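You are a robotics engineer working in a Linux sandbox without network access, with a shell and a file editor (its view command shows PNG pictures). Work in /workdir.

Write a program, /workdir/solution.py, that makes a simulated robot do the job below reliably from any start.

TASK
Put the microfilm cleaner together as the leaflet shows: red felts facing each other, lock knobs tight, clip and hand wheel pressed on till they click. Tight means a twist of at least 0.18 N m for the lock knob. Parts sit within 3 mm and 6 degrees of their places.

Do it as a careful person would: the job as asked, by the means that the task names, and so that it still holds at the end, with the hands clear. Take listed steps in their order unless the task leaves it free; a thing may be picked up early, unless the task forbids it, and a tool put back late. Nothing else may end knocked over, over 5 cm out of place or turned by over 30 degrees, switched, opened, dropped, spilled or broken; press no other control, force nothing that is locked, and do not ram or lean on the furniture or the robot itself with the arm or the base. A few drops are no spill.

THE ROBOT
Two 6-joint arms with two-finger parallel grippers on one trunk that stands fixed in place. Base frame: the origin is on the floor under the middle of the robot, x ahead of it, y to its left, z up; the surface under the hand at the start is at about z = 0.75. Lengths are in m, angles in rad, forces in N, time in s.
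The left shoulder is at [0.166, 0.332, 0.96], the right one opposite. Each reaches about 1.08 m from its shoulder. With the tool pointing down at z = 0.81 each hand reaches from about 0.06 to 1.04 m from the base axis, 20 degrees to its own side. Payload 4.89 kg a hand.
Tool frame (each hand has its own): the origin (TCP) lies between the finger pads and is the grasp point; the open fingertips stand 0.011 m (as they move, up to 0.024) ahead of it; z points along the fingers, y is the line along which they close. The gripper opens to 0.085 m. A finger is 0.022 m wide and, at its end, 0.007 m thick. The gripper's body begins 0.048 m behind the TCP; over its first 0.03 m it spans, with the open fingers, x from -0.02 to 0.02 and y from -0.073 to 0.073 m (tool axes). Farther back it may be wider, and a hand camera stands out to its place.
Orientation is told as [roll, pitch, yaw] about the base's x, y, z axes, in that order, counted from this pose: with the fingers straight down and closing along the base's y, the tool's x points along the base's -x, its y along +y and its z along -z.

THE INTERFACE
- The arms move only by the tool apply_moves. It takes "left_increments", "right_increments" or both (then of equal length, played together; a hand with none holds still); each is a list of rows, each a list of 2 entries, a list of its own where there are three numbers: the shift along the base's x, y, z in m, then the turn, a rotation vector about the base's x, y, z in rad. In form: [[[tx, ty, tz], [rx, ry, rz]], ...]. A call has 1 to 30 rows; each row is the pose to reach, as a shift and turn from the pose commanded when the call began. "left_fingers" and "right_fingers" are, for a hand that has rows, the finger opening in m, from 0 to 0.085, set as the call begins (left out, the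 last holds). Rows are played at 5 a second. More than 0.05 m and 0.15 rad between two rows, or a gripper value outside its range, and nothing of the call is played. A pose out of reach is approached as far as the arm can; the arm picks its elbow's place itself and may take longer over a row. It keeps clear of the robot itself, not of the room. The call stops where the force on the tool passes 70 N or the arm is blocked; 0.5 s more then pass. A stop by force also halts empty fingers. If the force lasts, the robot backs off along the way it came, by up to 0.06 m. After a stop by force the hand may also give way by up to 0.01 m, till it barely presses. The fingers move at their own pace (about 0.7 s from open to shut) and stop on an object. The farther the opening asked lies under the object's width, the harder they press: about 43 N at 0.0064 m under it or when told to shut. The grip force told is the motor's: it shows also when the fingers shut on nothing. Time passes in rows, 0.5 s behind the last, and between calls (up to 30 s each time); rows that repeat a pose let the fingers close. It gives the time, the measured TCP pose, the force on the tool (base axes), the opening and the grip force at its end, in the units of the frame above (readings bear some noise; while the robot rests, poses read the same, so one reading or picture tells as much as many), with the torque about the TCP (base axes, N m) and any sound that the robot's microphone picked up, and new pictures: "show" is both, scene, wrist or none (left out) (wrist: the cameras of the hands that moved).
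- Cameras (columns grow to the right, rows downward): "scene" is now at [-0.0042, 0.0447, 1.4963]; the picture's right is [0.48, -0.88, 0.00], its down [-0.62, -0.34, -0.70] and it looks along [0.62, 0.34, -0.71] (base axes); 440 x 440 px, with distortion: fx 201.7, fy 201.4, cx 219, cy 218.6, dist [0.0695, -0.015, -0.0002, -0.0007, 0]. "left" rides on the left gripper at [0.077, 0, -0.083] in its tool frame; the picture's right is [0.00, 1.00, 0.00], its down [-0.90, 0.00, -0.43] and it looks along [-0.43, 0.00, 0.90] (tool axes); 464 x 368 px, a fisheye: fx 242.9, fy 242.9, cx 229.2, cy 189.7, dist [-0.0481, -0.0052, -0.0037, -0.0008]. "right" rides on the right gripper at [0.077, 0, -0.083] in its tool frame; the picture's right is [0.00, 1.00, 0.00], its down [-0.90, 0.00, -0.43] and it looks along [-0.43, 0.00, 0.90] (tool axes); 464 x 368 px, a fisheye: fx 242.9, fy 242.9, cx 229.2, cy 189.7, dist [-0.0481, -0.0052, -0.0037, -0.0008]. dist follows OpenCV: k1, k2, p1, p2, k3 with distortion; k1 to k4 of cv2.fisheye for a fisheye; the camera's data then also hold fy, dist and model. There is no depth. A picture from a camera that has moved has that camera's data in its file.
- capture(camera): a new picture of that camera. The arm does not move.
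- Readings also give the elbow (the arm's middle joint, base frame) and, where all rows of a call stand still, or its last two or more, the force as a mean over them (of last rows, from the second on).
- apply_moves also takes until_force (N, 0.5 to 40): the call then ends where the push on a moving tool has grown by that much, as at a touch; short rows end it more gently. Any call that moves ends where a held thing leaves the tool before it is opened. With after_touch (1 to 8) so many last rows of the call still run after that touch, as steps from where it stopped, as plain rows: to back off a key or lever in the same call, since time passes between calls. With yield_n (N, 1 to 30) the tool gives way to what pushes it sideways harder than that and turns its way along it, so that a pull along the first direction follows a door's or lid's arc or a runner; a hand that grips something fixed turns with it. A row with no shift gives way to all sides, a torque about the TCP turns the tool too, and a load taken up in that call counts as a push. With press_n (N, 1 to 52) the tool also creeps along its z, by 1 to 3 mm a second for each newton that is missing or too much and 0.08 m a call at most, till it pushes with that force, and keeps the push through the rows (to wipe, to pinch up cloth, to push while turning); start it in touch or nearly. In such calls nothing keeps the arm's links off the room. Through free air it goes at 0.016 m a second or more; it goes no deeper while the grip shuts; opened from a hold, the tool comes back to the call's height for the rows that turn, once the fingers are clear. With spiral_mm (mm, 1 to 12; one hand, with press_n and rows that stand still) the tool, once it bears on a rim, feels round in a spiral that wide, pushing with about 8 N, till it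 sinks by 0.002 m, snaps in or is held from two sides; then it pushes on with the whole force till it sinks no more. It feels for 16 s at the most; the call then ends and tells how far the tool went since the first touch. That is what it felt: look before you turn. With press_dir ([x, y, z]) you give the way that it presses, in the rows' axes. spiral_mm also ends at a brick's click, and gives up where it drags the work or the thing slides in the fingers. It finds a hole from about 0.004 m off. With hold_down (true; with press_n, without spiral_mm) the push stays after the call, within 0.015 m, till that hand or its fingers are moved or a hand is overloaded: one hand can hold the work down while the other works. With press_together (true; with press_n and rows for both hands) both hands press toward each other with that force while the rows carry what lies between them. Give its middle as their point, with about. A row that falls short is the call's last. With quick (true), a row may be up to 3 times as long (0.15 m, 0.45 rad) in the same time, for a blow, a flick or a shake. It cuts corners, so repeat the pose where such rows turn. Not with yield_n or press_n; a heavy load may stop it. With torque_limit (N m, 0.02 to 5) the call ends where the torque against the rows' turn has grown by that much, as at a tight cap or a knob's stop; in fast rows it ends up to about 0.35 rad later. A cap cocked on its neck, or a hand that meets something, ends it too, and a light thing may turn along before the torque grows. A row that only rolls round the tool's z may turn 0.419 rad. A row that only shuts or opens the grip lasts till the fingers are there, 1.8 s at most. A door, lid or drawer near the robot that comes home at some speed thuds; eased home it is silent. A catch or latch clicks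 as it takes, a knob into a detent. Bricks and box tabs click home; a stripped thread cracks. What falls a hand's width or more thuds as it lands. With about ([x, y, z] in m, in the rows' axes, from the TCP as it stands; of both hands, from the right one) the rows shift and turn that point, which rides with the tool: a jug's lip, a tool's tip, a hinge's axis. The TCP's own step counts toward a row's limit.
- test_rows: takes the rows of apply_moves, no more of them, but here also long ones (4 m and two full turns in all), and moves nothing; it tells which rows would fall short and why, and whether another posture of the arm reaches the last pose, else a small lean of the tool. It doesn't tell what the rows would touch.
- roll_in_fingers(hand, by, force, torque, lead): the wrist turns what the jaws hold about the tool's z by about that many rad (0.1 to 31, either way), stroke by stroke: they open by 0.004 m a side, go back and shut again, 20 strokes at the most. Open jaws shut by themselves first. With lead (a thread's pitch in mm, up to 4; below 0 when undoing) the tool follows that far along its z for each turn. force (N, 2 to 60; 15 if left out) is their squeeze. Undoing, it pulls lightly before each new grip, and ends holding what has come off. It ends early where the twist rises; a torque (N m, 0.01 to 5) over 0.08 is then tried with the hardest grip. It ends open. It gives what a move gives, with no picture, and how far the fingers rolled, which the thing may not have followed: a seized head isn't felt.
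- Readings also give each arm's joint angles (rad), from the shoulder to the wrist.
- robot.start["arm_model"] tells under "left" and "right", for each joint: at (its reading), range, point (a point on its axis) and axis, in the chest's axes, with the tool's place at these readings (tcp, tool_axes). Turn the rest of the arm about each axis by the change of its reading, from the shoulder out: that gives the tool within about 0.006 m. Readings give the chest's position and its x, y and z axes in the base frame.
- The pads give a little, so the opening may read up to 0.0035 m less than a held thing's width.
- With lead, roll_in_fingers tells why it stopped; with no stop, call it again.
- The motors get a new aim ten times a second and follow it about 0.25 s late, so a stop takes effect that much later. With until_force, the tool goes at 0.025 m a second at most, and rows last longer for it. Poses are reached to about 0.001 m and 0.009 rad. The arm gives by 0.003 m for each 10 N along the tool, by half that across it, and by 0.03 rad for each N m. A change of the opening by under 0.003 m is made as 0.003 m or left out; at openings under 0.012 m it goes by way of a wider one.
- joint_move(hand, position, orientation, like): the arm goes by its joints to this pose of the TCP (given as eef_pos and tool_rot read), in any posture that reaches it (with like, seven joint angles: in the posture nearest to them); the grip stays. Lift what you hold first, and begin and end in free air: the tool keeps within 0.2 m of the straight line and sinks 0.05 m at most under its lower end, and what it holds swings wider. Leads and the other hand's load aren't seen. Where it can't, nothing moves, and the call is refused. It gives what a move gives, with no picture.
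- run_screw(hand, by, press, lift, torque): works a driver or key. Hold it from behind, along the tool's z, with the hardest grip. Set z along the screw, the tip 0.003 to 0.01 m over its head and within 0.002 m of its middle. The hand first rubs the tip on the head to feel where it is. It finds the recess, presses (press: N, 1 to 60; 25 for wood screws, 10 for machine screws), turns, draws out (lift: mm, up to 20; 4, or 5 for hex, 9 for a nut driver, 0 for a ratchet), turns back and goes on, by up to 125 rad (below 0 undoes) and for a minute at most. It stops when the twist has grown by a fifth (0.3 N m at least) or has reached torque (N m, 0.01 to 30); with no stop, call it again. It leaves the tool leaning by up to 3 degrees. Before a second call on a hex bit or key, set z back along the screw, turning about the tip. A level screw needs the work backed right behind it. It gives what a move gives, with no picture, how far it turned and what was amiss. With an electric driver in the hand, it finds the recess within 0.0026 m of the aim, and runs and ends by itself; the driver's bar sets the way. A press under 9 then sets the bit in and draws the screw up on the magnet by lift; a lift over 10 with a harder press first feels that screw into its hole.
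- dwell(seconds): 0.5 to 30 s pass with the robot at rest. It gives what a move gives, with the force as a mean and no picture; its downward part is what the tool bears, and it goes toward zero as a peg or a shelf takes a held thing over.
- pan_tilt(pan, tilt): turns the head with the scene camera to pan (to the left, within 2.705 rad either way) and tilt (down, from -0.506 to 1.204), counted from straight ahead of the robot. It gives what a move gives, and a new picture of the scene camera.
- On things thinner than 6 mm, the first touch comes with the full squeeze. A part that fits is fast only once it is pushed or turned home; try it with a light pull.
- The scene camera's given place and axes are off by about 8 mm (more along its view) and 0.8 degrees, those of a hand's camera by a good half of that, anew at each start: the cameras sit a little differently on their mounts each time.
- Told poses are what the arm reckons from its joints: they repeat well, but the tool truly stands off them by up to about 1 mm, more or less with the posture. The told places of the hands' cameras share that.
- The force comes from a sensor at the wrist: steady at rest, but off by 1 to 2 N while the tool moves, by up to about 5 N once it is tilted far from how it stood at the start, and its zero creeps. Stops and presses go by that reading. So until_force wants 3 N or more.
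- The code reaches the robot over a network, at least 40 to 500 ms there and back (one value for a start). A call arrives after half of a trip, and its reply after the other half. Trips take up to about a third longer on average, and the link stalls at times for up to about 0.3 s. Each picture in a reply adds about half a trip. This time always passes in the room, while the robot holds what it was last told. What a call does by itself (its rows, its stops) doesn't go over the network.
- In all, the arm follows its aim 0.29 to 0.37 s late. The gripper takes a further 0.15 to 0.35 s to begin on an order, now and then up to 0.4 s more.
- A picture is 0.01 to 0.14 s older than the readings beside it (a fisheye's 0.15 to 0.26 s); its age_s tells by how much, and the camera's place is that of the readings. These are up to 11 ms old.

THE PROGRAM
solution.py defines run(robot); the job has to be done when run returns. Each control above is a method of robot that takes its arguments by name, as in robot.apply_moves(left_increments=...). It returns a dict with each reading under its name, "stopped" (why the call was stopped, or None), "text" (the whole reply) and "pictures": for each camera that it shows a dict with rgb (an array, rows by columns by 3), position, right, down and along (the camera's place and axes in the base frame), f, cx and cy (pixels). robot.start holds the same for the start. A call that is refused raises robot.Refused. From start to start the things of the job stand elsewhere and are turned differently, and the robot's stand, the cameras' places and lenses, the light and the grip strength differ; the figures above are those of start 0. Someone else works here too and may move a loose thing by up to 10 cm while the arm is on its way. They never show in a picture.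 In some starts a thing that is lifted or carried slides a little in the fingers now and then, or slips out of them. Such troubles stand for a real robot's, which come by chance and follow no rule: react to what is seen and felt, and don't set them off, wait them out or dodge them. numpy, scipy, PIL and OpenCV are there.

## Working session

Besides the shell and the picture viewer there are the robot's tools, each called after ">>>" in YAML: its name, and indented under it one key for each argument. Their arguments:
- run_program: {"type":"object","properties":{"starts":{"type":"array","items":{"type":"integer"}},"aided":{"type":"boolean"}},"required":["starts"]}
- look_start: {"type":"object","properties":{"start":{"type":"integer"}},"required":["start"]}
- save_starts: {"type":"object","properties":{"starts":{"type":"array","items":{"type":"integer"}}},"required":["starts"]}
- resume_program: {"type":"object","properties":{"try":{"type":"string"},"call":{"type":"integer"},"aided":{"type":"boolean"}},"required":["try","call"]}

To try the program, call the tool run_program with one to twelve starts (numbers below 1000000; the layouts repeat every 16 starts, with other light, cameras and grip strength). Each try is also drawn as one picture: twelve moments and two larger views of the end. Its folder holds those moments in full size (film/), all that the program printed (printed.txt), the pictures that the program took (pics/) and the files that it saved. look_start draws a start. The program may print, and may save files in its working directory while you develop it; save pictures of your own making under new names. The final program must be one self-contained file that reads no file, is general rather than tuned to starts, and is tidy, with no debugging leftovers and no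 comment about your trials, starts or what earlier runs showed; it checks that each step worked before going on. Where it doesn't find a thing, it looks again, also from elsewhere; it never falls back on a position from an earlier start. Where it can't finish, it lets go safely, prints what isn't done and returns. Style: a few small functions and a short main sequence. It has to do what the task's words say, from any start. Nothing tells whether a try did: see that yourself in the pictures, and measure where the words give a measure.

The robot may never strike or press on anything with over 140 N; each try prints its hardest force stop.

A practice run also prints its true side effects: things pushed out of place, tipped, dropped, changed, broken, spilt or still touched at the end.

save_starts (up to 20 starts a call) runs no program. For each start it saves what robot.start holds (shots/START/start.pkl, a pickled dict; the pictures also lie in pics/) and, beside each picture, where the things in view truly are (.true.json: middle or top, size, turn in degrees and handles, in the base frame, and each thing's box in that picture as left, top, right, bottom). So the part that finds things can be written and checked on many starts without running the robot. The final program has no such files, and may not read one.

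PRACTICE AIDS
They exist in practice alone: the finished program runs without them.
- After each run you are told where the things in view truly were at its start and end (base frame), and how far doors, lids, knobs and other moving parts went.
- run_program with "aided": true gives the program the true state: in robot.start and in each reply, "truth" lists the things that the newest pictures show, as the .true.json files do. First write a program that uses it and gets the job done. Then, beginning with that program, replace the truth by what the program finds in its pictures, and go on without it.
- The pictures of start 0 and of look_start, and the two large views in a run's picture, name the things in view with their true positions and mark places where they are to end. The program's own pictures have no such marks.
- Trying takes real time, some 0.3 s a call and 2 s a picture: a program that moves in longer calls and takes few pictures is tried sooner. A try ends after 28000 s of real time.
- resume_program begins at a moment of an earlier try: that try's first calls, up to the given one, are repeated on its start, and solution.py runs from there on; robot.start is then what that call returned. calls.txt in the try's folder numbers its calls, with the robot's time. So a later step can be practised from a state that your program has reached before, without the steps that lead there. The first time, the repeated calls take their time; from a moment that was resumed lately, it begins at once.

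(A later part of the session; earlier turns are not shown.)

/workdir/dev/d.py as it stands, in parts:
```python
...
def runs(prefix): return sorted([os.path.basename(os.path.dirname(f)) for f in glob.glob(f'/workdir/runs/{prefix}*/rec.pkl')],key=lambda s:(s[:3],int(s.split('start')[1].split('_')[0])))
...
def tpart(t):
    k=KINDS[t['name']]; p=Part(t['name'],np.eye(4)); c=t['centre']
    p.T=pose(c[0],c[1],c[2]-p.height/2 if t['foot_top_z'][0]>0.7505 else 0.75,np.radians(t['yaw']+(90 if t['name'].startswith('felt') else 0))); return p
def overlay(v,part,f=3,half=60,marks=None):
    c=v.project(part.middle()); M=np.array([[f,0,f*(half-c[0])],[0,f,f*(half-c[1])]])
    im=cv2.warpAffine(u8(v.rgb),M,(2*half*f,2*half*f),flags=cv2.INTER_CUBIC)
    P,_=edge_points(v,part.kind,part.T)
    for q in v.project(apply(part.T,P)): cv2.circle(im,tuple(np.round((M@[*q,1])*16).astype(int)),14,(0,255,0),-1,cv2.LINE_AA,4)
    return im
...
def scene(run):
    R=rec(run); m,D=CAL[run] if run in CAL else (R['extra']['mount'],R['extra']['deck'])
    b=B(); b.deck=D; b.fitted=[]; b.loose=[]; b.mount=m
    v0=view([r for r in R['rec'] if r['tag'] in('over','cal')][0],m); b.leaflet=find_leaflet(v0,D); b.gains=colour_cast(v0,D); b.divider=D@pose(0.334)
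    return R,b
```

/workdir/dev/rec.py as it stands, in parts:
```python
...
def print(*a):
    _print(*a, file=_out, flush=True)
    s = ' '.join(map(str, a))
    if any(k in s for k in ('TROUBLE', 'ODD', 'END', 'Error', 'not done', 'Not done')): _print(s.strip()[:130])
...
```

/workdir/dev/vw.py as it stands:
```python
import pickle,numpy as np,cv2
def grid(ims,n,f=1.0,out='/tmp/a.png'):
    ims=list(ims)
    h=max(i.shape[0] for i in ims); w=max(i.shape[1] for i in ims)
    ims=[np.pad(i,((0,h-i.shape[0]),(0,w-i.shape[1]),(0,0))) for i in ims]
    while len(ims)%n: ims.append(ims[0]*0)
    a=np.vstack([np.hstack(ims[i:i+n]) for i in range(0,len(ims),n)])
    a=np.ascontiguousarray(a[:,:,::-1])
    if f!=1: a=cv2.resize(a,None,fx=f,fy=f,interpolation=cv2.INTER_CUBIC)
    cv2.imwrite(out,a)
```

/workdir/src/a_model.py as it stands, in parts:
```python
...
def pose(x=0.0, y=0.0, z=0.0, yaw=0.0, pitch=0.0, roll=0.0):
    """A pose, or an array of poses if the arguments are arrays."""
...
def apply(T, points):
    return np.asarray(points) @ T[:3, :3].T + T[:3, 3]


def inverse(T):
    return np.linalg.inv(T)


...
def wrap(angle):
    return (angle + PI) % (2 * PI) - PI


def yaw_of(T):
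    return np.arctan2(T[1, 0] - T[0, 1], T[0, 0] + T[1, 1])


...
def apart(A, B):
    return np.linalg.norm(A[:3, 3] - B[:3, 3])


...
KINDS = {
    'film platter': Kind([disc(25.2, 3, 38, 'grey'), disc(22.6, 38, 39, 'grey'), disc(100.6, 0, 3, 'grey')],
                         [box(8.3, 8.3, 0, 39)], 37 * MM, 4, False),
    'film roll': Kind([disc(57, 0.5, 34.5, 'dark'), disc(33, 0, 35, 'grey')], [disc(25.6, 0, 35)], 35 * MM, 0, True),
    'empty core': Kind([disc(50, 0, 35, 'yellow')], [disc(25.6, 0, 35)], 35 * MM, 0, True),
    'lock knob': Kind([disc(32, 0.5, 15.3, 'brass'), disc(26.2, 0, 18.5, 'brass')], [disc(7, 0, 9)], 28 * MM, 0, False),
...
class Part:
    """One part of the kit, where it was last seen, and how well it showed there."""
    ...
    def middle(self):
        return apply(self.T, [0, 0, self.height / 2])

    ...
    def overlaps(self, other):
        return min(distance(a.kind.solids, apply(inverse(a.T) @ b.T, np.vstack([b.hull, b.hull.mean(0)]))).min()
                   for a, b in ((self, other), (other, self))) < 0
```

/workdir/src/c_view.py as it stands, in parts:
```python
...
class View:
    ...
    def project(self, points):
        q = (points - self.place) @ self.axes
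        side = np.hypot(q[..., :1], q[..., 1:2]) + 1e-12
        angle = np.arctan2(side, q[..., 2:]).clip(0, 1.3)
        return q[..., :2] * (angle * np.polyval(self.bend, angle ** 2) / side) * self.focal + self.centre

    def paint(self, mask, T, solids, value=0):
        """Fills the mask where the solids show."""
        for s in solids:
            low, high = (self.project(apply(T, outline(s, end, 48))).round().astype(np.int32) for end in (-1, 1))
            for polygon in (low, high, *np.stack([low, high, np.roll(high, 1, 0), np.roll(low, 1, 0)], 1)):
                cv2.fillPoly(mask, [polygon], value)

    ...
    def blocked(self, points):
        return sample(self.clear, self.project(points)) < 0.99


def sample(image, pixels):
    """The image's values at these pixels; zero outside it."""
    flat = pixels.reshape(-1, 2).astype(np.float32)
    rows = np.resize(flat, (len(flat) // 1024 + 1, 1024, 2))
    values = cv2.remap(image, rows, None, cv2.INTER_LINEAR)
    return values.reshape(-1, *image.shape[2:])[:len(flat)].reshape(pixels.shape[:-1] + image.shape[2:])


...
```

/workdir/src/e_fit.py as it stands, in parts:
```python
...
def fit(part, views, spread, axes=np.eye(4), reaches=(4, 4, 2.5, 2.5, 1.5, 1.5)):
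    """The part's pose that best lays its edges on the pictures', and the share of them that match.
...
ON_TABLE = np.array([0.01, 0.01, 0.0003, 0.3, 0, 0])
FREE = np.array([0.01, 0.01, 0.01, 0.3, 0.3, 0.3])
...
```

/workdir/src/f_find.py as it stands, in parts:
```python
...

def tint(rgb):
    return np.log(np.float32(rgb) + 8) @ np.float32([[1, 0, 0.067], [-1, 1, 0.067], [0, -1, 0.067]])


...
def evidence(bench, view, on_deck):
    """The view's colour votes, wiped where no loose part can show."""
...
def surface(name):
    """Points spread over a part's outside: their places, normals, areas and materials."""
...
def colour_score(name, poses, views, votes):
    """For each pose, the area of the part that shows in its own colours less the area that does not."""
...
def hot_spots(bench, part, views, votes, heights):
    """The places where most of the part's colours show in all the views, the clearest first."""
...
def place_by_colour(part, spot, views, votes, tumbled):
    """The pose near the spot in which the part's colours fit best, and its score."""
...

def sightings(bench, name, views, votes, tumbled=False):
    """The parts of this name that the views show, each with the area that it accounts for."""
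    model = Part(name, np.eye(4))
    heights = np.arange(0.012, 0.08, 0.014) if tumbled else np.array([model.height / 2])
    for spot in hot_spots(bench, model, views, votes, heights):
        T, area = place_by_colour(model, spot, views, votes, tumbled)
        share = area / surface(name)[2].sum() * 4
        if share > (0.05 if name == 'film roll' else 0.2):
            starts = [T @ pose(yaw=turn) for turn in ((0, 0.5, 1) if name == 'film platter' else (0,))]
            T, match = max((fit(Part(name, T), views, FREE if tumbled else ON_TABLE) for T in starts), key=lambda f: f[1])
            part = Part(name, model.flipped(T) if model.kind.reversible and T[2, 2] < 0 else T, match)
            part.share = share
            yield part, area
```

```bash
cd /workdir && cat src/b_arm.py src/g_steps.py src/h_main.py
```

```text
# ---------------------------------------------------------------- the arm

ROLL_LIMIT = 2.8     # of the last joint
STRETCH = 0.803      # of upper arm and forearm together, short of a straight elbow
BERTH = 0.013        # kept round hand and load in free air
PAD = 0.015          # from the TCP down to where the pads take a part
CAMERA = np.array([-0.077, 0.0, 0.083])


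def tip_depth(opening):
    """How far the fingertips stand below the TCP."""
    return np.sqrt(0.05715 ** 2 - (opening / 2 - 0.005) ** 2) - 0.0321


def hand_balls(opening):
    """Rows of x, y, z, radius that fill the hand, in its own frame."""
    w, tip = opening / 2 / MM, -tip_depth(opening) / MM
    half = [(x, w + 3.5, tip + 3.5, 3.5) for x in (-7.5, 0, 7.5)]
    half += [(x, w + 6.5, tip + z, 6.5) for x in (-4.5, 4.5) for z in (13, 23, 33)]
    half += [(0, w + 13, tip + 52, 15), (0, (w + 68) / 2, tip + 65, 20), (0, 50, 66, 20), (0, 35, 85, 25)]
    body = [(0, 0, 75, 28), (0, 0, 110, 42), (0, 0, 150, 42), (0, 0, 190, 46), (0, 0, 242, 60),
            (-50, 0, 100, 26), (-76, 0, 96, 28), (34, 0, 112, 20)]
    return np.array(half + [(x, -y, z, r) for x, y, z, r in half] + body) * MM


class Hand:
    """The left arm with its gripper and camera."""

    def __init__(self, robot):
        self.robot, self.reply = robot, robot.start
        self.base = np.add(robot.start['chest position'], robot.start['arm_model']['left']['point'][0])
        self.aim = self.measured()
        self.opening = 0.085
        self.mount = np.zeros(6)
        self.heard = ''

    def measured(self):
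        roll, pitch, yaw = self.reply['left_tool_rot']
        return pose(*self.reply['left_eef_pos'], yaw, pitch, roll)

    def heading(self, T):
        """The direction of the arm's plane when the hand is at T."""
        x, y = (apply(T, [0, 0, 0.242]) - self.base)[:2]
        return np.arctan2(y, x) + np.arcsin(min(1, 0.134 / np.hypot(x, y)))

    def roll(self, T):
        return wrap(yaw_of(T) - self.heading(T))

    def wrist(self, T):
        """The middles of the wrist's first two joints when the hand is at T."""
        heading = self.heading(T)
        left = np.array([-np.sin(heading), np.cos(heading), 0])
        second = apply(T, [0, 0, 0.242]) - 0.1 * unit(np.cross(left, T[:3, 2]))
        return second + 0.127 * left, second

    def slack(self, T):
        """By how much T lies within the arm's reach."""
        span = np.linalg.norm(self.wrist(T)[0] - self.base)
        return min(STRETCH - span, span - 0.2, ROLL_LIMIT - abs(self.roll(T)))

    def balls(self, T, opening):
        """Rows of x, y, z, radius that fill hand, wrist and forearm at T."""
        (first, second), hand = self.wrist(T), hand_balls(opening)
        forearm = first - 0.08 * unit(first - self.base)
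        arm = [[*second, 0.062], [*(first + second) / 2, 0.05], [*first, 0.062], [*forearm, 0.055]]
        return np.vstack([np.c_[apply(T, hand[:, :3]), hand[:, 3]], arm])

    def between(self, A, B, step=0.04, turn=0.135):
        """Poses from A to B, turning the way round that the last joint allows."""
        yaws = [self.heading(T) + self.roll(T) for T in (A, B)]
        leans = [Rotation.from_matrix((T @ pose(yaw=-yaw))[:3, :3]).as_rotvec() for T, yaw in zip((A, B), yaws)]
        angle = np.hypot(np.linalg.norm(leans[1] - leans[0]), yaws[1] - yaws[0])
        poses = []
        for t in np.linspace(0, 1, int(max(apart(A, B) / step, angle / turn)) + 2)[1:]:
            T = pose(*A[:3, 3] + t * (B - A)[:3, 3], yaws[0] + t * (yaws[1] - yaws[0]))
            T[:3, :3] = Rotation.from_rotvec(leans[0] + t * (leans[1] - leans[0])).as_matrix() @ T[:3, :3]
            poses.append(T)
        return poses

    def play(self, poses, opening=None, **options):
        """Moves through the poses; tells whether the move was stopped."""
        if opening is not None:
            self.opening = options['left_fingers'] = float(opening)
        for i in range(0, len(poses), 30):
            rows = [[(T - self.aim)[:3, 3].tolist(),
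                     Rotation.from_matrix(T[:3, :3] @ self.aim[:3, :3].T).as_rotvec().tolist()]
                    for T in poses[i:i + 30]]
            self.reply = self.robot.apply_moves(left_increments=rows, **options)
            self.heard += str(self.reply.get('heard') or '')
            self.aim = poses[i:i + 30][-1]
            if self.reply['stopped'] or 'press_n' in options:
                self.aim = self.measured()
            if self.reply['stopped']:
                return True
        return False

    def move(self, T, opening=None, step=0.04, turn=0.135, **options):
        return self.play(self.between(self.aim, T, step, turn), opening, **options)

    def follow(self, corners, opening=None, step=0.045):
        """Moves through free air from corner to corner."""
        poses = [self.aim]
        for T in corners:
            if not np.allclose(T, poses[-1], atol=1e-4):
                poses += self.between(poses[-1], T, step, 0.14)
        if self.play(poses[1:] + poses[-1:], opening):
            raise Trouble(f'the arm was stopped on its way ({self.reply["stopped"]})')

    def grip(self, opening):
        self.play([self.aim], opening)
        return self.reply['left_opening']

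    def look(self):
        picture = self.robot.capture(camera='left')['pictures']['left']
        return View(picture, self.mount, self.measured(), self.reply['left_opening'])


class Bench:
    """What is known to stand on the table."""

    def __init__(self, hand):
        self.hand = hand
        self.deck = None
        self.furniture = []
        self.loose, self.fitted = [], []

    def gaps(self, balls, without=None):
        """The room round each ball; the furniture is given a wider berth than the kit."""
        kit = [(self.deck, DECK)] + [(p.T, p.kind.solids) for p in self.loose + self.fitted if p is not without]
        return np.min([distance(solids, apply(inverse(T), balls[..., :3])) - balls[..., 3] - berth
                       for group, berth in ((kit, 0.0), (self.furniture, 0.006)) for T, solids in group], 0)

    def swept(self, poses, opening, part, held):
        """For each pose, the balls that fill the arm, and the part if it is held so."""
        hull = [] if held is None else apply(inverse(held), part.hull)
        return np.array([[*self.hand.balls(T, opening), *([*apply(T, p), 0] for p in hull)] for T in poses])

    def room(self, poses, opening, part=None, held=None):
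        """The least room that the arm has at these poses; the part is no obstacle."""
        slack = min(self.hand.slack(T) for T in poses)
        return slack if slack < 0 else min(slack, self.gaps(self.swept(poses, opening, part, held), part).min())

    def above(self, T, opening, part, held=None):
        """The lowest pose straight over T from which the hand can move off sideways."""
        poses = [raised(T, dz) for dz in np.arange(0.01, 0.12, 0.005)]
        balls = self.swept(poses, opening, part, held)
        room = self.gaps(balls, None if held is None else part).min(1).clip(max=BERTH)
        room[(balls[..., 2] - balls[..., 3]).min(1) < TABLE_Z + 0.05] = -1
        return poses[np.argmax(room > room.max() - MM)]

    def route(self, goal, back, opening, part, held):
        """A way to the goal, drawn back towards the robot so far, that rises only where it must."""
        start, hand = self.hand.aim, self.hand
        corners = [start] + [pose(*-back * self.deck[:3, 0]) @ T for T in (start, goal)] * (back > 0) + [goal]
        poses = [start] + [T for A, B in zip(corners, corners[1:]) for T in hand.between(A, B, 0.022)]
        places = np.array(poses)[:, :3, 3]
        if held is not None:
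            poses = [raised(T, places[:, 2].min() - T[2, 3]) for T in poses]
        rises = np.arange(0, 0.16, 0.008)
        room = self.gaps(self.swept(poses, opening, part, held) + rises[:, None, None, None] * [0, 0, 1, 0], part)
        room = room.min(2).clip(max=BERTH)
        need = rises[np.argmax(room > room.max(0) - MM, 0)] + np.array(poses)[:, 2, 3]
        need[[0, -1]] = places[[0, -1], 2]
        way = np.cumsum(np.r_[0, np.linalg.norm(np.diff(places, axis=0), axis=1).clip(0.01)])
        heights = (need - np.abs(way[:, None] - way)).max(1)
        poses = [raised(T, z - T[2, 3]) for T, z in zip(poses, heights)]
        room = min(BERTH, self.room(poses[1:], opening, part, held))
        return poses + [goal], room, heights.max() + back / 5 - 30 * room

    def travel(self, goal, opening=None, part=None, held=None):
        """Takes the hand to the goal by a clear way."""
        width = max(self.hand.reply['left_opening'], opening or 0)
        routes = []
        for back in (0, 0.08, 0.16, 0.26):
            routes.append(self.route(goal, back, width, part, held))
            poses, room, _ = min(routes, key=lambda r: r[2])
            if room > BERTH - MM and max(T[2, 3] for T in poses) < max(goal[2, 3], self.hand.aim[2, 3]) + 0.03:
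                break
        if room < min(0, self.room([self.hand.aim], width, part, held)):
            raise Trouble('there is no clear way for the hand')
        self.hand.follow(poses if held is not None else poses[::2] + [goal], opening)


# ---------------------------------------------------------------- taking and setting down

def grasps(part, leans):
    """Poses of the hand, in the part's frame, that hold it."""
    kind = part.kind
    cants = (0, 0.15, -0.15, 0.3, -0.3) if kind.flat and len(leans) > 1 else (0,)
    for lean, cant, yaw in product(leans, cants, np.arange(0, 2 * PI, PI if kind.flat else PI / 6)):
        z = kind.grip_z - PAD + 0.008 * abs(lean) + 0.02 * abs(cant)
        yield pose(kind.solids[0].centre[0], 0, z, yaw, -lean, cant) @ pose(z=PAD)


def plan(bench, part, places, leans=(0,)):
    """The grasp and the place that leave the hand most room; None where none is free."""
    hand, width, best = bench.hand, part.kind.width, (-np.inf, None)

    def merit(T, opening):
        room = bench.room([raised(T, dz) for dz in (0, 0.02, 0.06)], opening, part)
        return min(room, 0.012) - 0.0005 * abs(hand.roll(T)) - 0.004 * tilt_of(T) if room > 0 else -np.inf

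    for grasp in grasps(part, leans):
        taking = merit(part.T @ grasp, width + 0.018)
        for place in places if taking + 0.012 > best[0] else ():
            leaving = merit(place @ grasp, width + 0.004)
            best = max(best, (taking + leaving, (grasp, place)), key=lambda b: b[0])
    return best[1]


def centred(grasp):
    """The grasp as it is once the jaws have drawn the part into their middle."""
    across = unit(grasp[:3, 1] * [1, 1, 0])
    return pose(*-across * (across @ apply(grasp, [0, 0, -PAD]))) @ grasp


def take(bench, part, grasp):
    """Picks the part up; returns how it is held."""
    hand, opening = bench.hand, part.kind.width + 0.018
    views = []
    for lift in (0.05, 0):
        hover = bench.above(part.T @ grasp, opening, part)
        higher = raised(hover, lift) @ pose(x=0.7 * lift)
        bench.travel(higher if bench.room([higher], opening) > BERTH else hover, opening)
        TAG[0] = ('high ' if lift else 'pre ') + part.name
        views.append(hand.look())
        T, match = fit(part, views[-1:], ON_TABLE)
        LOG(TAG[0].split()[0], part, T, match)
        if match < 0.35 or apart(T, part.T) > (0.006 if lift else 0.003) or MOVED(bench, part):
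            raise Trouble('it is no longer where it was seen')
        part.T, _ = fit(part, views, ON_TABLE)
    hand.follow([raised(part.T @ grasp, hover[2, 3] - (part.T @ grasp)[2, 3])])
    if hand.move(part.T @ grasp, step=0.005, until_force=6):
        raise Trouble('the fingers met something on their way down')
    TAG[0] = 'at ' + part.name
    views.append(hand.look())
    part.T, match = fit(part, views, ON_TABLE)
    LOG('at', part, part.T, match)
    grasp = centred(inverse(part.T) @ hand.measured())
    if abs(hand.grip(0) - part.kind.width) > 0.004:
        raise Trouble('the jaws did not shut on it')
    TAG[0] = 'shut ' + part.name
    held(bench, part, grasp)
    print('   lift at', hand.reply['clock'], np.round(apply(inverse(bench.deck), hand.reply['left_eef_pos']) * 1e3))
    hand.follow([bench.above(hand.aim, part.kind.width, part, grasp)], step=0.025)
    TAG[0] = 'lifted ' + part.name
    held(bench, part, grasp)
    return grasp


def held(bench, part, grasp):
    """How the part sits in the fingers now."""
    hand = bench.hand
    view = hand.look()
    if hand.reply['left_opening'] < part.kind.width - 0.006:
        LOG('LOST', part, part.T, 0)
        raise Trouble('it slipped out of the fingers')
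    part.T = view.hand @ inverse(grasp)
    T, match = fit(part, [view], IN_HAND, view.hand)
    LOG(TAG[0].split()[0], part, T, match)
    return grasp


def let_go(bench, part):
    hand = bench.hand
    roomy = bench.room([hand.aim], part.kind.width + 0.012, part) > 2 * MM
    hand.grip(part.kind.width + (0.012 if roomy else 0.004))
    hand.follow([bench.above(hand.aim, hand.opening, part)])


def free_spots(bench, part):
    """Places on the table with room all round, the nearest first."""
    spots = apply(bench.deck, level_grid(np.arange(-0.22, 0.11, 0.03), np.arange(-0.45, 0.46, 0.03)).reshape(-1, 3))
    spots[:, 2] = TABLE_Z
    radius = np.hypot(part.hull[:, 0], part.hull[:, 1]).max()
    spots = [p for p in spots if 0.4 < np.linalg.norm((p - bench.hand.base)[:2]) < 0.8
             and bench.gaps(np.r_[p + [0, 0, 0.02], radius], part) > 0.045]
    return sorted(spots, key=lambda p: np.linalg.norm(p - part.T[:3, 3]))


def set_down(bench, part, grasp, place):
    hand = bench.hand
    bench.travel(bench.above(place @ grasp, part.kind.width, part, grasp), None, part, grasp)
    TAG[0] = 'ferry ' + part.name
    grasp = held(bench, part, grasp)
    hand.move(raised(place @ grasp, -0.003), step=0.004, until_force=4)
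    part.T = place
    let_go(bench, part)


def ferry_plan(bench, part, seat):
    places = [pose(*p, yaw_of(seat) + turn) for p in free_spots(bench, part)[:2] for turn in (0, -0.9, 0.9, -1.8, 1.8)]
    return plan(bench, part, places, (0, 0.15, -0.15, 0.3, -0.3, 0.45, -0.45, 0.6, -0.6))


def bring_near(bench, part, seat):
    """Moves a part that the upright hand cannot take to a free spot."""
    choice = ferry_plan(bench, part, seat)
    if choice is None:
        raise Trouble('it cannot be reached')
    set_down(bench, part, take(bench, part, choice[0]), choice[1])


# ---------------------------------------------------------------- fitting

def insert(bench, part, grasp, seat, entry):
    """Sets the held part on its pin or into its slot."""
    hand = bench.hand
    rest = {'lock knob': 5.5, 'pad clip': 2.0, 'hand wheel': 2.0}.get(part.name, 0) * MM
    hover = bench.above(raised(seat @ grasp, entry), part.kind.width, part, grasp)
    bench.travel(hover, None, part, grasp)
    TAG[0] = 'above ' + part.name
    grasp = held(bench, part, grasp)
    goal = seat @ grasp
    hand.follow([raised(goal, entry + 0.005)])
    TAG[0] = 'near ' + part.name
    held(bench, part, grasp)
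    hand.move(raised(goal, -0.003), step=0.004, until_force=6)
    short = hand.measured()[2, 3] - goal[2, 3] - rest
    print('   down', round(short / MM, 1), 'off', np.round((hand.measured() - goal)[:2, 3] / MM, 1), hand.reply['left_force'])
    if short > 0.002:
        hand.play([hand.aim] * 3, press_n=8, spiral_mm=3)
        print('   spiral', round((hand.measured()[2, 3] - goal[2, 3] - rest) / MM, 1), np.round((hand.measured() - goal)[:2, 3] / MM, 1), hand.reply['stopped'])
        hand.move(raised(hand.aim, goal[2, 3] - 0.003 - hand.aim[2, 3]), step=0.004, until_force=6)
        short = hand.measured()[2, 3] - goal[2, 3] - rest
        print('   down', round(short / MM, 1))
    TAG[0] = 'seated ' + part.name
    held(bench, part, grasp)
    if short > 0.002:
        raise Trouble('it did not go home')
    part.T = seat


def tighten(bench, part):
    """Runs the held knob down its stud in long strokes with a light grip, then twists it tight."""
    hand, axis = bench.hand, part.T
    hand.move(raised(hand.aim, -1.0 * MM), part.kind.width - 2.5 * MM)
    total = 0
    for _ in range(10):
        angle = hand.roll(hand.aim) + ROLL_LIMIT - 0.1
        r0 = hand.roll(hand.aim)
        stopped = hand.move(raised(turned(hand.aim, axis, -angle), -angle / (2 * PI) * MM), turn=0.4, torque_limit=0.15)
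        total += r0 - hand.roll(hand.measured())
        print('   stroke', round(total, 2), stopped, round((hand.measured()[2, 3] - axis[2, 3] - part.kind.grip_z) / MM, 1), hand.reply['left_force'], hand.reply['left_ft_torque'], hand.reply['left_grip_force'])
        hand.grip(part.kind.width + 0.009)
        z = hand.measured()[2, 3]
        hand.move(pose(*axis[:2, 3], z, hand.heading(hand.aim) + (0 if stopped else ROLL_LIMIT - 0.1)), turn=0.4)
        TAG[0] = 'stroke ' + part.name
        hand.look()
        if stopped:
            hand.grip(0)
            stopped = hand.move(turned(hand.aim, axis, -0.8), turn=0.03, torque_limit=0.35)
            print('   twist', stopped, round(hand.roll(hand.measured()), 2), hand.reply['left_ft_torque'])
            if stopped:
                return
        hand.grip(part.kind.width - 2.5 * MM)
    raise Trouble('it did not come tight')


def press_home(bench, part):
    """Presses on the part with the shut fingertips, harder step by step, till it clicks."""
    hand = bench.hand
    x, z = (-0.003, 0.018) if part.name == 'hand wheel' else (0, 0.012)
    touch = min((part.T @ pose(x, 0, z + tip_depth(0), yaw) for yaw in (0, PI)), key=lambda T: abs(hand.roll(T)))
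    bench.travel(raised(touch, 0.04), 0)
    hand.move(raised(touch, -0.002), step=0.005, until_force=5)
    print('   touch', round((hand.measured() - touch)[2, 3] / MM, 1))
    while 'snap' not in hand.heard and hand.reply['left_force'][2] < 52 and hand.aim[2, 3] > touch[2, 3] - 0.025:
        hand.move(raised(hand.aim, -0.003), step=0.0015)
        print('   press', round((hand.measured() - touch)[2, 3] / MM, 1), hand.reply['left_force'])
    hand.follow([raised(touch, 0.04)])
    if 'snap' not in hand.heard:
        raise Trouble('it did not click')


def seats(bench, job):
    """The poses in which a part may take its place."""
    n = KINDS[job.kind].symmetry or 12
    return [bench.deck @ job.seat @ pose(yaw=2 * PI * k / n) for k in range(n)]


def do_step(bench, job):
    hand = bench.hand
    part = locate(bench, job.kind, job.seat)
    choice = plan(bench, part, seats(bench, job))
    if choice is None:
        print('   ferry')
        bring_near(bench, part, bench.deck @ job.seat)
        return False
    grasp, seat = take(bench, part, choice[0]), choice[1]
    if job.kind == 'lock knob':
        seat = seat @ pose(yaw=ROLL_LIMIT - 0.2 - hand.roll(seat @ grasp))
    hand.heard = ''
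    insert(bench, part, grasp, seat, job.entry - job.seat[2, 3])
    if job.kind == 'lock knob':
        tighten(bench, part)
    let_go(bench, part)
    bench.loose.remove(part)
    bench.fitted.append(part)
    if job.kind in ('pad clip', 'hand wheel') and 'snap' not in hand.heard:
        press_home(bench, part)
    TAG[0] = 'done ' + part.name
    bench.travel(raised(hand.aim, 0.02), 0.06)
    T, match = fit(part, [hand.look()], ON_TABLE)
    LOG('done', part, T, match)
    return True


def look_at(bench, spot):
    """Looks down on the spot from a little way off."""
    heading = bench.hand.heading(pose(*spot))
    for lean, turn, height in product((0, 0.2, 0.4, 0.6), (0, 0.6, -0.6), (0.17, 0.25)):
        T = pose(*spot[:2], TABLE_Z, heading + turn, -lean) @ pose(x=0.02, z=height)
        if bench.room([T], 0.085) > BERTH:
            bench.travel(T, 0.085)
            return observe(bench, bench.hand.look())


def locate(bench, name, seat):
    for _ in range(2):
        known = [p for p in bench.loose if p.name == name]
        if known:
            return min(known, key=lambda p: apart(p.T, bench.deck @ seat))
        survey(bench)
    raise Trouble('it was not found')


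# ---------------------------------------------------------------- main sequence

def park_right_arm(robot):
    shift = np.array([0.3, -0.5, 1.05]) - robot.start['right_eef_pos']
    n = int(np.linalg.norm(shift) / 0.04) + 1
    robot.apply_moves(right_increments=[[(shift * k / n).tolist(), [0, 0, 0]] for k in range(1, n + 1)])


def camera_at(x, y, z, yaw=0.0, lean=0.0):
    return pose(x, y, z, yaw, -lean) @ pose(*-CAMERA)


def find_deck(bench):
    """Finds the deck, and with it how the camera truly sits on the hand."""
    hand = bench.hand
    TAG[0] = 'first'
    score, deck = spot_deck(hand.look())
    TAG[0] = 'cal'
    hand.follow([deck @ camera_at(-0.06, 0, 0.34)])
    views = [hand.look()]
    score, deck = spot_deck(views[0])
    deck = path_match(views[0], [deck @ pose(yaw=flip + turn) for flip in (0, PI) for turn in np.radians(range(-4, 5))])
    for spot in [(-0.05, 0.11, 0.2, 0, 0), (-0.02, 0.17, 0.21, -1.5, 0.4), (-0.02, -0.02, 0.2, -1.5, 0),
                 (-0.19, 0, 0.19, 0, 0.4), (-0.05, -0.11, 0.2, 0, 0), (-0.02, -0.17, 0.21, 1.5, 0.4),
                 (-0.02, 0.02, 0.2, 1.5, 0)]:
        hand.follow([deck @ camera_at(*spot)])
        views.append(hand.look())
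    hand.mount, bench.deck, share = calibrate(views, deck)
    print('calibrated', np.round(hand.mount * 1e3, 1), np.round(bench.deck[:3, 3], 4), round(yaw_of(bench.deck), 4), round(share, 2))
    EXTRA.update(mount=hand.mount, deck=bench.deck)
    bench.furniture = [(find_leaflet(views[0], bench.deck), LEAFLET)]
    hand.follow([deck @ camera_at(-0.1, 0, 0.33)])


def survey(bench):
    hand = bench.hand
    TAG[0] = 'survey'
    views = []
    for x, y, lean in [(-0.02, -0.38, 0.2), (-0.18, -0.38, 0), (-0.2, 0, 0), (-0.18, 0.38, 0), (-0.02, 0.38, 0.2)]:
        bench.travel(bench.deck @ camera_at(x, y, 0.33, 0, lean), 0.085)
        views.append(hand.look())
        observe(bench, views[-1])
    bench.furniture[1:] = [(bench.deck @ pose(find_divider([views[0], views[-1]], bench.deck)), DIVIDER)]


def run(robot):
    bench = Bench(Hand(robot))
    park_right_arm(robot)
    find_deck(bench)
    survey(bench)
    for job in STEPS:
        for attempt in range(5):
            print(job.kind, bench.hand.reply['clock'])
            try:
                if do_step(bench, job):
                    break
            except Trouble as e:
                print('   TROUBLE', job.kind, str(e)[:90].replace('the arm was stopped on its way (stopped in', '').replace('(left hand): the held thing', '')[:36], bench.hand.reply['clock'], np.round(apply(inverse(bench.deck), bench.hand.reply['left_eef_pos']) * 1e3))
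                if 'home' in str(e) or 'tight' in str(e) or 'click' in str(e):
                    bench.hand.grip(min(0.085, bench.hand.reply['left_opening'] + 0.006))
                    bench.hand.follow([raised(bench.hand.aim, 0.08)])
                    bench.hand.look()
                    return
                TAG[0] = 'after ' + job.kind
                bench.hand.look()
                spot = bench.hand.aim[:3, 3]
                bench.hand.follow([raised(bench.hand.aim, 0.03)])
                look_at(bench, spot)
                if ODD:
                    c = ODD[0]
                    for d in ((0.04, 0.06), (-0.06, -0.04), (0, 0)):
                        look_at(bench, np.add(c[:2], d))
                    ODD.clear()
                    break
    bench.travel(bench.deck @ camera_at(-0.1, 0, 0.25), 0.085)
    TAG[0] = 'end'
    bench.hand.look()
```

```bash
cd /workdir && cat dev/d.py dev/rec.py dev/truth.py dev/fake.py dev/f1.py dev/f2.py dev/lays.py
```

```text
import sys,pickle,glob,time,os
sys.path.insert(0,'/workdir/dev')
import numpy as np, cv2
from vw import grid as sheet
np.set_printoptions(precision=2,suppress=True,linewidth=170)
def src(*names):
    g={}
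    fs=sorted(glob.glob('/workdir/src/*.py'))
    exec(compile(''.join(open(f).read() for f in fs),'sol','exec'),g); return g
globals().update({k:v for k,v in src().items() if not k.startswith('__')})
def rec(run): return pickle.load(open(f'/workdir/runs/{run}/rec.pkl','rb'))
def runs(prefix): return sorted([os.path.basename(os.path.dirname(f)) for f in glob.glob(f'/workdir/runs/{prefix}*/rec.pkl')],key=lambda s:(s[:3],int(s.split('start')[1].split('_')[0])))
def hand_of(pic):
    A=np.array([pic['right'],pic['down'],pic['along']]).T; u,_,v=np.linalg.svd(A); A=u@v
    a=np.radians(25.3); L=np.array([[0,1,0],[np.cos(a),0,np.sin(a)],[np.sin(a),0,-np.cos(a)]]).T
    T=np.eye(4); T[:3,:3]=A@L.T; T[:3,3]=pic['position']-T[:3,:3]@CAMERA; return T
def state_pose(st):
    r,p,y=st['left_tool_rot']; return pose(*st['left_eef_pos'],y,p,r)
def view(r,mount=np.zeros(6)): return View(r['pic'],mount,state_pose(r['state']),r['state']['left_opening'])
def tpart(t):
    k=KINDS[t['name']]; p=Part(t['name'],np.eye(4)); c=t['centre']
    p.T=pose(c[0],c[1],c[2]-p.height/2 if t['foot_top_z'][0]>0.7505 else 0.75,np.radians(t['yaw']+(90 if t['name'].startswith('felt') else 0))); return p
def overlay(v,part,f=3,half=60,marks=None):
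    c=v.project(part.middle()); M=np.array([[f,0,f*(half-c[0])],[0,f,f*(half-c[1])]])
    im=cv2.warpAffine(u8(v.rgb),M,(2*half*f,2*half*f),flags=cv2.INTER_CUBIC)
    P,_=edge_points(v,part.kind,part.T)
    for q in v.project(apply(part.T,P)): cv2.circle(im,tuple(np.round((M@[*q,1])*16).astype(int)),14,(0,255,0),-1,cv2.LINE_AA,4)
    return im
def u8(a): return np.clip(a,0,255).astype(np.uint8)

class B: pass
CAL=pickle.load(open('/workdir/dev/cal010.pkl','rb'))
def scene(run):
    R=rec(run); m,D=CAL[run] if run in CAL else (R['extra']['mount'],R['extra']['deck'])
    b=B(); b.deck=D; b.fitted=[]; b.loose=[]; b.mount=m
    v0=view([r for r in R['rec'] if r['tag'] in('over','cal')][0],m); b.leaflet=find_leaflet(v0,D); b.gains=colour_cast(v0,D); b.divider=D@pose(0.334)
    return R,b


# ---------------------------------------------------------------- DEV recorder
import pickle as _pickle, time as _time, traceback as _tb
REC = []
TAG = ['']
class Recorder:
    def __init__(s, robot):
        s._r = robot; s.start = robot.start; s.Refused = robot.Refused; s.last = robot.start; s.truth = robot.start.get('truth', [])
    def __getattr__(s, name):
        f = getattr(s._r, name)
        def call(**kw):
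            o = f(**kw)
            if name == 'capture':
                s.truth = o.get('truth', [])
                REC.append(dict(tag=TAG[0], pic=o['pictures'][kw['camera']], cam=kw['camera'], truth=s.truth,
                                state={k: v for k, v in s.last.items() if k.startswith('left') or k == 'clock'}))
            elif name != 'test_rows':
                s.last = o
                if o.get('heard'): print('   [heard]', o['clock'], o['heard'])
            return o
        return call
EXTRA = {'log': []}
_out = open('log.txt', 'w')
_print = print
def print(*a):
    _print(*a, file=_out, flush=True)
    s = ' '.join(map(str, a))
    if any(k in s for k in ('TROUBLE', 'ODD', 'END', 'Error', 'not done', 'Not done')): _print(s.strip()[:130])
def _tpart(t):
    p = Part(t['name'], np.eye(4)); c = t['centre']
    p.T = pose(c[0], c[1], c[2] - p.height / 2 if t['foot_top_z'][0] > 0.7505 else 0.75, np.radians(t['yaw'] + (90 if t['name'].startswith('felt') else 0))); return p
def LOG(tag, part, T, match):
    r = REC[-1]; H = pose(*r['state']['left_eef_pos'], *r['state']['left_tool_rot'][::-1])
    r.update(name=part.name, prior=part.T.copy(), fit=T.copy(), match=match)
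    mid = apply(T, [0, 0, part.height / 2]); ts = [t for t in r['truth'] if t['name'] == part.name]
    D = inverse(H) @ T @ inverse(part.T) @ H
    s = f"   {tag:7s} m {match:.2f} fit-prior {np.round(H[:3,:3].T @ (mid - part.middle()) / MM, 1)} pitch {np.degrees(np.arcsin(D[0,2])):.1f} w {r['state']['left_opening']}"
    if ts:
        t = min(ts, key=lambda t: np.linalg.norm(mid - t['centre']))
        s += f" | true-prior {np.round(H[:3,:3].T @ (t['centre'] - part.middle()) / MM, 1)} tilt {t['tilt']} dyaw {np.degrees(wrap(yaw_of(_tpart(t).T) - yaw_of(T))) if part.kind.symmetry else 0:.1f}"
        if tag == 'LOST': s += str(t)
    print(s)
_run = run
def run(robot):
    r = Recorder(robot); t0 = _time.process_time()
    try:
        _run(r)
    except Exception:
        print(_tb.format_exc()[-1500:]); _print(_tb.format_exc()[-300:])
    print('END clock', r.last['clock'], 'cpu', round(_time.process_time() - t0, 1))
    _pickle.dump(dict(rec=REC, start={k: v for k, v in robot.start.items() if k != 'text'}, extra=globals().get('EXTRA')), open('rec.pkl', 'wb'))


def observe(bench, view):
    seen = []
    for t in bench.hand.robot.truth:
        if t['name'] not in KINDS: continue
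        p = _tpart(t)
        if any(np.linalg.norm(p.middle() - q.middle()) < 0.01 for q in bench.fitted): continue
        if t['tilt'] > 8 or t['foot_top_z'][0] > 0.753:
            if tuple(t['centre']) not in ODDS: print('   ODD POSE', t['name'], t['centre'], t['tilt'], t['foot_top_z']); ODD.append(t['centre'])
            ODDS.add(tuple(t['centre'])); continue
        seen.append(p)
    keep = []
    for q in bench.loose:
        same = [p for p in seen if p.name == q.name and apart(p.T, q.T) < 0.02]
        if same: continue
        if not view.blocked(q.middle()[None])[0] and np.linalg.norm(view.project(q.middle()) - [230, 150]) < 130:
            print('   gone', q.name, np.round(q.middle(), 3), '->', [np.round(p.middle(), 3) for p in seen if p.name == q.name]); continue
        keep.append(q)
    bench.loose = keep + seen
    return seen
ODD = []; ODDS = set()
def MOVED(bench, part):
    for t in bench.hand.robot.truth:
        if t['name'] in KINDS and t['name'] != part.name and not any(np.linalg.norm(q.middle() - t['centre']) < 0.01 for q in bench.loose + bench.fitted) and tuple(t['centre']) not in ODDS:
            print('   OTHER MOVED', t['name'], t['centre'])
    return not any(t['name'] == part.name and np.linalg.norm(part.middle() - t['centre']) < 0.007 for t in bench.hand.robot.truth)
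"""kinematic dry run of the planner on all 16 layouts"""
from d import *
LAY=pickle.load(open('dev/lays.pkl','rb'))
class R: pass
for s in (map(int,sys.argv[1:]) if sys.argv[1:] else range(16)):
    st=pickle.load(open(f'shots/{s}/start.pkl','rb')); r=R(); r.start=st
    hand=Hand(r); b=Bench(hand); L=LAY[s]
    c=([t['centre'] for t in L if t['name']=='cleaner deck']+[[0.61,0.4]])[0]
    b.deck=pose(c[0],c[1],0.78)
    F=[pose(*t['centre'][:2],0.75,np.radians(t['yaw']+90))@pose(-0.0965,pitch=LEAFLET_LEAN) for t in L if t['name']=='leaflet']+[b.deck@pose(0.1225,0,-0.03,pitch=LEAFLET_LEAN)]
    b.furniture=[(b.deck@pose(0.333),DIVIDER),(F[0],LEAFLET)]
    b.loose=[tpart(t) for t in L if t['name'] in KINDS]
    log=[]
    def follow(c,opening=None,step=0):
        log.append((len(c),max(T[2,3] for T in c))); hand.aim=c[-1]
        if opening is not None: hand.reply['left_opening']=opening
    hand.follow=follow; hand.reply=dict(st); out=[]; t0=time.time()
    for job in STEPS:
        p=min([p for p in b.loose if p.name==job.kind],key=lambda p:apart(p.T,b.deck@job.seat)); w=p.kind.width
        try:
            ch=plan(b,p,seats(b,job)); f=''
            if ch is None:
                ch=ferry_plan(b,p,b.deck@job.seat); f='F%.2f'%tilt_of(ch[0])
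                b.travel(b.above(p.T@ch[0],w+.018,p),w+.018); hand.reply['left_opening']=w; g=ch[0]; hand.aim=b.above(p.T@ch[0],w,p,g)
                b.travel(b.above(ch[1]@g,w,p,g),None,p,g); p.T=ch[1]; hand.aim=b.above(hand.aim,w,p)
                ch=plan(b,p,seats(b,job))
            g,seat=ch
            b.travel(b.above(p.T@g,w+.018,p),w+.018); hand.reply['left_opening']=w; hand.aim=b.above(p.T@g,w,p,g)
            b.travel(b.above(raised(seat@g,job.entry-job.seat[2,3]),w,p,g),None,p,g)
            out.append(f"{job.kind.split()[-1][:4]}{f}:{log[-1][0]}/{(log[-1][1]-p.kind.grip_z-0.75)*1e3:.0f}")
            p.T=seat; hand.aim=b.above(seat@g,w,p)
        except Exception as e:
            if sys.argv[1:]: raise
            out.append(job.kind+' FAIL '+str(e)); p.T=b.deck@job.seat
        b.loose.remove(p); b.fitted.append(p)
    print(s,' '.join(out),round(time.time()-t0,1))
from d import *
from multiprocessing import Pool
def work(run):
    R,b=scene(run); out=[]
    for i,r in enumerate(R['rec']):
        if r['tag']!='survey': continue
        v=view(r,b.mount); t0=time.process_time(); votes=[evidence(b,v,False)]
        S=[s for n in KINDS for s in sightings(b,n,[v],votes)]
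        ts=[t for t in r['truth'] if t['name'] in KINDS]
        out.append((run,i,[(p.name,p.T,p.score,p.share,a) for p,a in S],[(t,float(1-v.blocked(apply(tpart(t).T,tpart(t).hull)).mean())) for t in ts],time.process_time()-t0,v.place))
    return out
O=sum(Pool(2).map(work,runs('010')+runs('012')),[])
pickle.dump(O,open('/tmp/O.pkl','wb')); print(np.mean([o[4] for o in O]))
from d import *
O=pickle.load(open('/tmp/O.pkl','rb'))
ims=[]
for n in KINDS:
    im=np.full((330,440,3),255,np.uint8); miss=0; tot=0; E=[]
    for run,i,S,ts,_,eye in O:
        for name,T,m,sh,a in S:
            if name!=n: continue
            p=Part(name,T); near=[(np.linalg.norm(p.middle()-t['centre']),t) for t,_ in ts]; d,t=min(near,key=lambda x:x[0]) if near else (9,None)
            ok=d<0.006 and t['name']==n
            if ok and p.kind.symmetry in(1,2): ok=abs(wrap((yaw_of(T)-yaw_of(tpart(t).T))*p.kind.symmetry))<0.4 or None
            c=(0,160,0) if ok else (255,160,0) if ok is None else (0,0,255) if (d<0.03 and t['name']==n) else (255,0,0) if d>0.05 else (200,0,200)
            cv2.circle(im,(int(sh*300),int(320-m*300)),2,c,-1)
        for t,vis in ts:
            if t['name']==n and vis>0.95:
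                tot+=1; miss+=not any(name==n and np.linalg.norm(Part(name,T).middle()-t['centre'])<0.006 for name,T,*_ in S)
    for g in (.2,.4,.6,.8,1): cv2.line(im,(int(g*300),0),(int(g*300),330),(200,200,200)); cv2.line(im,(0,int(320-g*300)),(440,int(320-g*300)),(200,200,200))
    cv2.putText(im,f'{n} miss {miss}/{tot}',(5,14),0,.5,(0,0,0)); ims.append(im)
sheet(ims,3)
from d import *
import json
def layout(s):
    T={}
    for run in runs('010')+runs('011'):
        if int(run.split('start')[1])%16==s:
            for r in rec(run)['rec'][:14]:
                for t in r['truth']: T[(t['name'],tuple(t['centre']))]=t
            break
    else:
        for c in ('scene','left','right'):
            for t in json.load(open(f'shots/{s}/pics/000_{c}.true.json'))['things']: T[(t['name'],tuple(t['centre']))]=t
    return list(T.values())
if __name__=='__main__':
    L={s:layout(s) for s in range(16)}
    pickle.dump(L,open('dev/lays.pkl','wb'))
    im=np.full((750,1300,3),255,np.uint8)
    def P(u,v): return (int(650-v*1000),int(380-u*1000))
    for s,l in L.items():
        c=([t['centre'] for t in l if t['name']=='cleaner deck']+[None])[0]
        if c is None: print(s,'no deck'); continue
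        ps=[tpart(t) for t in l if t['name'] in KINDS]
        g=min(distance(q.kind.solids,apply(inverse(q.T),apply(p.T,p.hull))).min() for p in ps for q in ps if p is not q)
        D=pose(c[0],c[1],0.78)
        gd=min(distance(DECK[:1],apply(inverse(D),apply(p.T,p.hull))).min() for p in ps)
        print(s,len(ps),'gap',round(g*1e3),'deck',round(gd*1e3))
        for p in ps:
            h=apply(inverse(D),apply(p.T,p.hull)); cv2.polylines(im,[cv2.convexHull(np.array([P(*q[:2]) for q in h]))],True,(int(hash(p.name)%200),int(hash(p.name+'a')%200),int(hash(p.name+'b')%200)),1)
    cv2.rectangle(im,P(-.09,-.16),P(.09,.16),(0,128,128)); cv2.rectangle(im,P(.122,-.21),P(.316,.21),(0,0,0)); cv2.line(im,P(.335,-.7),P(.335,.7),(0,0,0))
    cv2.imwrite('/tmp/a.png',im)
```

View /workdir/start0/pics/000_scene.png

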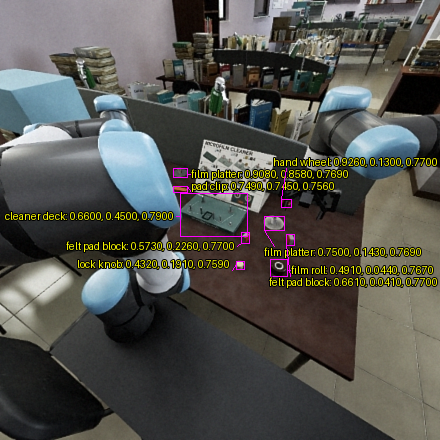

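```bash
cd /workdir && python3 - <<'E'
s=open('src/f_find.py').read()
i=s.index('def sightings')
s=s[:i]+'''def sightings(bench, name, views, votes, tumbled=False):
    """The parts of this name that the views show; the votes that each accounts for are wiped."""
    model = Part(name, np.eye(4))
    heights = np.arange(0.012, 0.08, 0.014) if tumbled else np.array([model.height / 2])
    for spot in hot_spots(bench, model, views, votes, heights):
        T, area = place_by_colour(model, spot, views, votes, tumbled)
        if area < surface(name)[2].sum() * (0.012 if name == 'film roll' else 0.06):
            continue
        starts = [T @ pose(yaw=turn) for turn in ((0, 0.5, 1) if name == 'film platter' else (0,))]
        T, match = max((fit(Part(name, T), views, FREE if tumbled else ON_TABLE) for T in starts), key=lambda f: f[1])
        if match > 0.5:
            part = Part(name, T, match * area / np.linalg.norm(views[0].place - T[:3, 3]))
            part.views = list(views)
            part.dev = match, area / surface(name)[2].sum() * 4
            for view, vote in zip(views, votes):
                mask = np.ones_like(view.clear)
                view.paint(mask, T, part.kind.solids)
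                vote *= cv2.erode(mask, np.ones((3, 3)))
            yield part


def observe(bench, view):
    """Brings the list of loose parts up to date with the view."""
    votes = [evidence(bench, view, False)]
    bench.loose = [part for part in bench.loose
                   if colour_score(part.name, part.T[None], [view], votes) > -0.01 * surface(part.name)[2].sum()]
    for name in LARGEST_FIRST:
        for part in sightings(bench, name, [view], votes):
            rivals = [other for other in bench.loose if other.overlaps(part)]
            if all(other.score < part.score for other in rivals):
                bench.loose = [other for other in bench.loose if other not in rivals] + [part]
'''
s=s.replace('''

def tint(rgb):''','''LARGEST_FIRST = ['film platter', 'hand wheel', 'empty core', 'pad clip', 'dust roller', 'lock knob', 'film roll',
                 'felt pad block', 'guide roller']


def tint(rgb):''')
open('src/f_find.py','w').write(s)
E
cat > dev/f3.py <<'E'
from d import *
from multiprocessing import Pool
def work(run):
    R,b=scene(run); T={}
    for i,r in enumerate(R['rec']):
        if r['tag']!='survey': continue
        observe(b,view(r,b.mount))
        for t in r['truth']:
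            if t['name'] in KINDS: T[(t['name'],tuple(t['centre']))]=t
        if i+1<len(R['rec']) and R['rec'][i+1]['tag']!='survey': break
    s=''; used=set(); E=[]
    for t in T.values():
        c=[p for p in b.loose if p.name==t['name'] and np.linalg.norm(p.middle()-t['centre'])<0.008]
        if not c: s+=f" MISS {t['name']} {np.round(apply(inverse(b.deck),t['centre'])[:2]*1e3)}"
        else:
            p=c[0]; used.add(id(p)); E.append(np.linalg.norm((p.middle()-t['centre'])[:2]))
            if p.kind.symmetry:
                e=np.degrees(wrap((yaw_of(p.T)-yaw_of(tpart(t).T))*p.kind.symmetry)/p.kind.symmetry)
                if abs(e)>8: s+=f" yaw {p.name} {e:.0f}"
    for p in b.loose:
        if id(p) not in used: s+=f" FALSE {p.name} {np.round(apply(inverse(b.deck),p.middle())[:2]*1e3)} {np.round(p.dev,2)}"
    return f"{run} {len(T)} max {max(E)*1e3:.1f}"+s
for s in Pool(2).map(work,runs('010')+runs('011')+runs('012')): print(s)
E
time python3 dev/f3.py
```

```text
010_start16 12 max 6.6 yaw film platter -12 yaw hand wheel -11
010_start17 12 max 2.9 yaw film platter -14 yaw film platter 14
010_start18 12 max 2.8 yaw film platter -19 yaw film platter 18
010_start19 12 max 1.8 yaw film platter -25
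010_start20 12 max 2.0 yaw film platter -12 MISS guide roller [208. 265.] FALSE felt pad block [212. 267.] [0.54 0.78]
010_start21 12 max 2.6 yaw hand wheel -24
010_start22 12 max 2.9 yaw film platter -16 yaw hand wheel -164
010_start23 12 max 7.8 yaw film platter 15 yaw film platter -21
010_start24 12 max 3.1 yaw film platter 17 yaw film platter 25 MISS guide roller [263. 257.] FALSE felt pad block [268. 257.] [0.54 0.62]
010_start25 12 max 1.3 yaw film platter -9
010_start26 12 max 1.3 yaw film platter -14 yaw film platter 16
010_start27 12 max 3.0
011_start32 12 max 1.6 MISS dust roller [-86. 292.] FALSE felt pad block [-89. 290.] [0.78 0.27]
011_start35 12 max 1.5 yaw film platter -14 yaw film platter -22
011_start40 12 max 0.8 yaw film platter 10 MISS guide roller [262. 257.] FALSE felt pad block [266. 257.] [0.62 0.72]
012_start48 12 max 2.3
012_start49 12 max 1.3
012_start50 12 max 2.7 yaw film platter -20
012_start51 12 max 1.7
012_start52 12 max 2.3
012_start53 12 max 2.5 yaw film platter 10
012_start54 12 max 3.3 yaw hand wheel 25
012_start55 12 max 1.9 yaw film platter 16 yaw film platter -23
012_start56 12 max 2.4 yaw film platter 13 yaw hand wheel -10 MISS guide roller [261. 257.] FALSE felt pad block [266. 256.] [0.57 0.68]
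012_start57 12 max 1.8 yaw film platter 26 yaw film platter 14
012_start58 12 max 2.6
012_start59 12 max 2.8 yaw hand wheel 32
real	0m35.812s
user	1m3.458s
sys	0m1.742s
```

```bash
cd /workdir && cat > dev/f4.py <<'E'
from d import *
ims=[]
for run,name in [('011_start32','dust roller'),('012_start56','guide roller'),('010_start20','guide roller')]:
    R,b=scene(run)
    for r in R['rec']:
        if r['tag']!='survey': continue
        v=view(r,b.mount)
        for t in r['truth']:
            if t['name']==name and not v.blocked(np.array([t['centre']]))[0]:
                p=tpart(t); vt=[evidence(b,v,False)]
                ims.append(overlay(v,p,4,30))
                print(run,b.gains,np.round(sample(v.rgb*b.gains,v.project(p.middle()[None]))),round(fit(p,[v],ON_TABLE)[1],2),colour_score(name,p.T[None],[v],vt)/surface(name)[2].sum()*4,
                  [(n[:4],np.round(q.dev,2)) for n in (name,'felt pad block') for q in sightings(b,n,[v],[vt[0].copy()]) if apart(q.T,p.T)<0.03])
sheet(ims,4)
E
python3 dev/f4.py
```

```text
011_start32 [0.97 0.93 0.87] [[ 28.  69. 120.]] 0.98 [0.88] [('dust', array([0.98, 0.93]))]
011_start32 [0.97 0.93 0.87] [[106. 148. 192.]] 0.94 [0.68] [('dust', array([0.93, 0.77]))]
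012_start56 [0.96 0.98 1.02] [[175. 168. 152.]] 0.56 [0.86] []
012_start56 [0.96 0.98 1.02] [[180. 175. 161.]] 0.6 [0.72] []
010_start20 [0.96 0.96 0.98] [[178. 176. 166.]] 0.8 [0.95] [('guid', array([0.79, 0.98])), ('felt', array([0.51, 0.42]))]
010_start20 [0.96 0.96 0.98] [[150. 145. 131.]] 0.8 [0.94] [('felt', array([0.54, 0.78]))]
```

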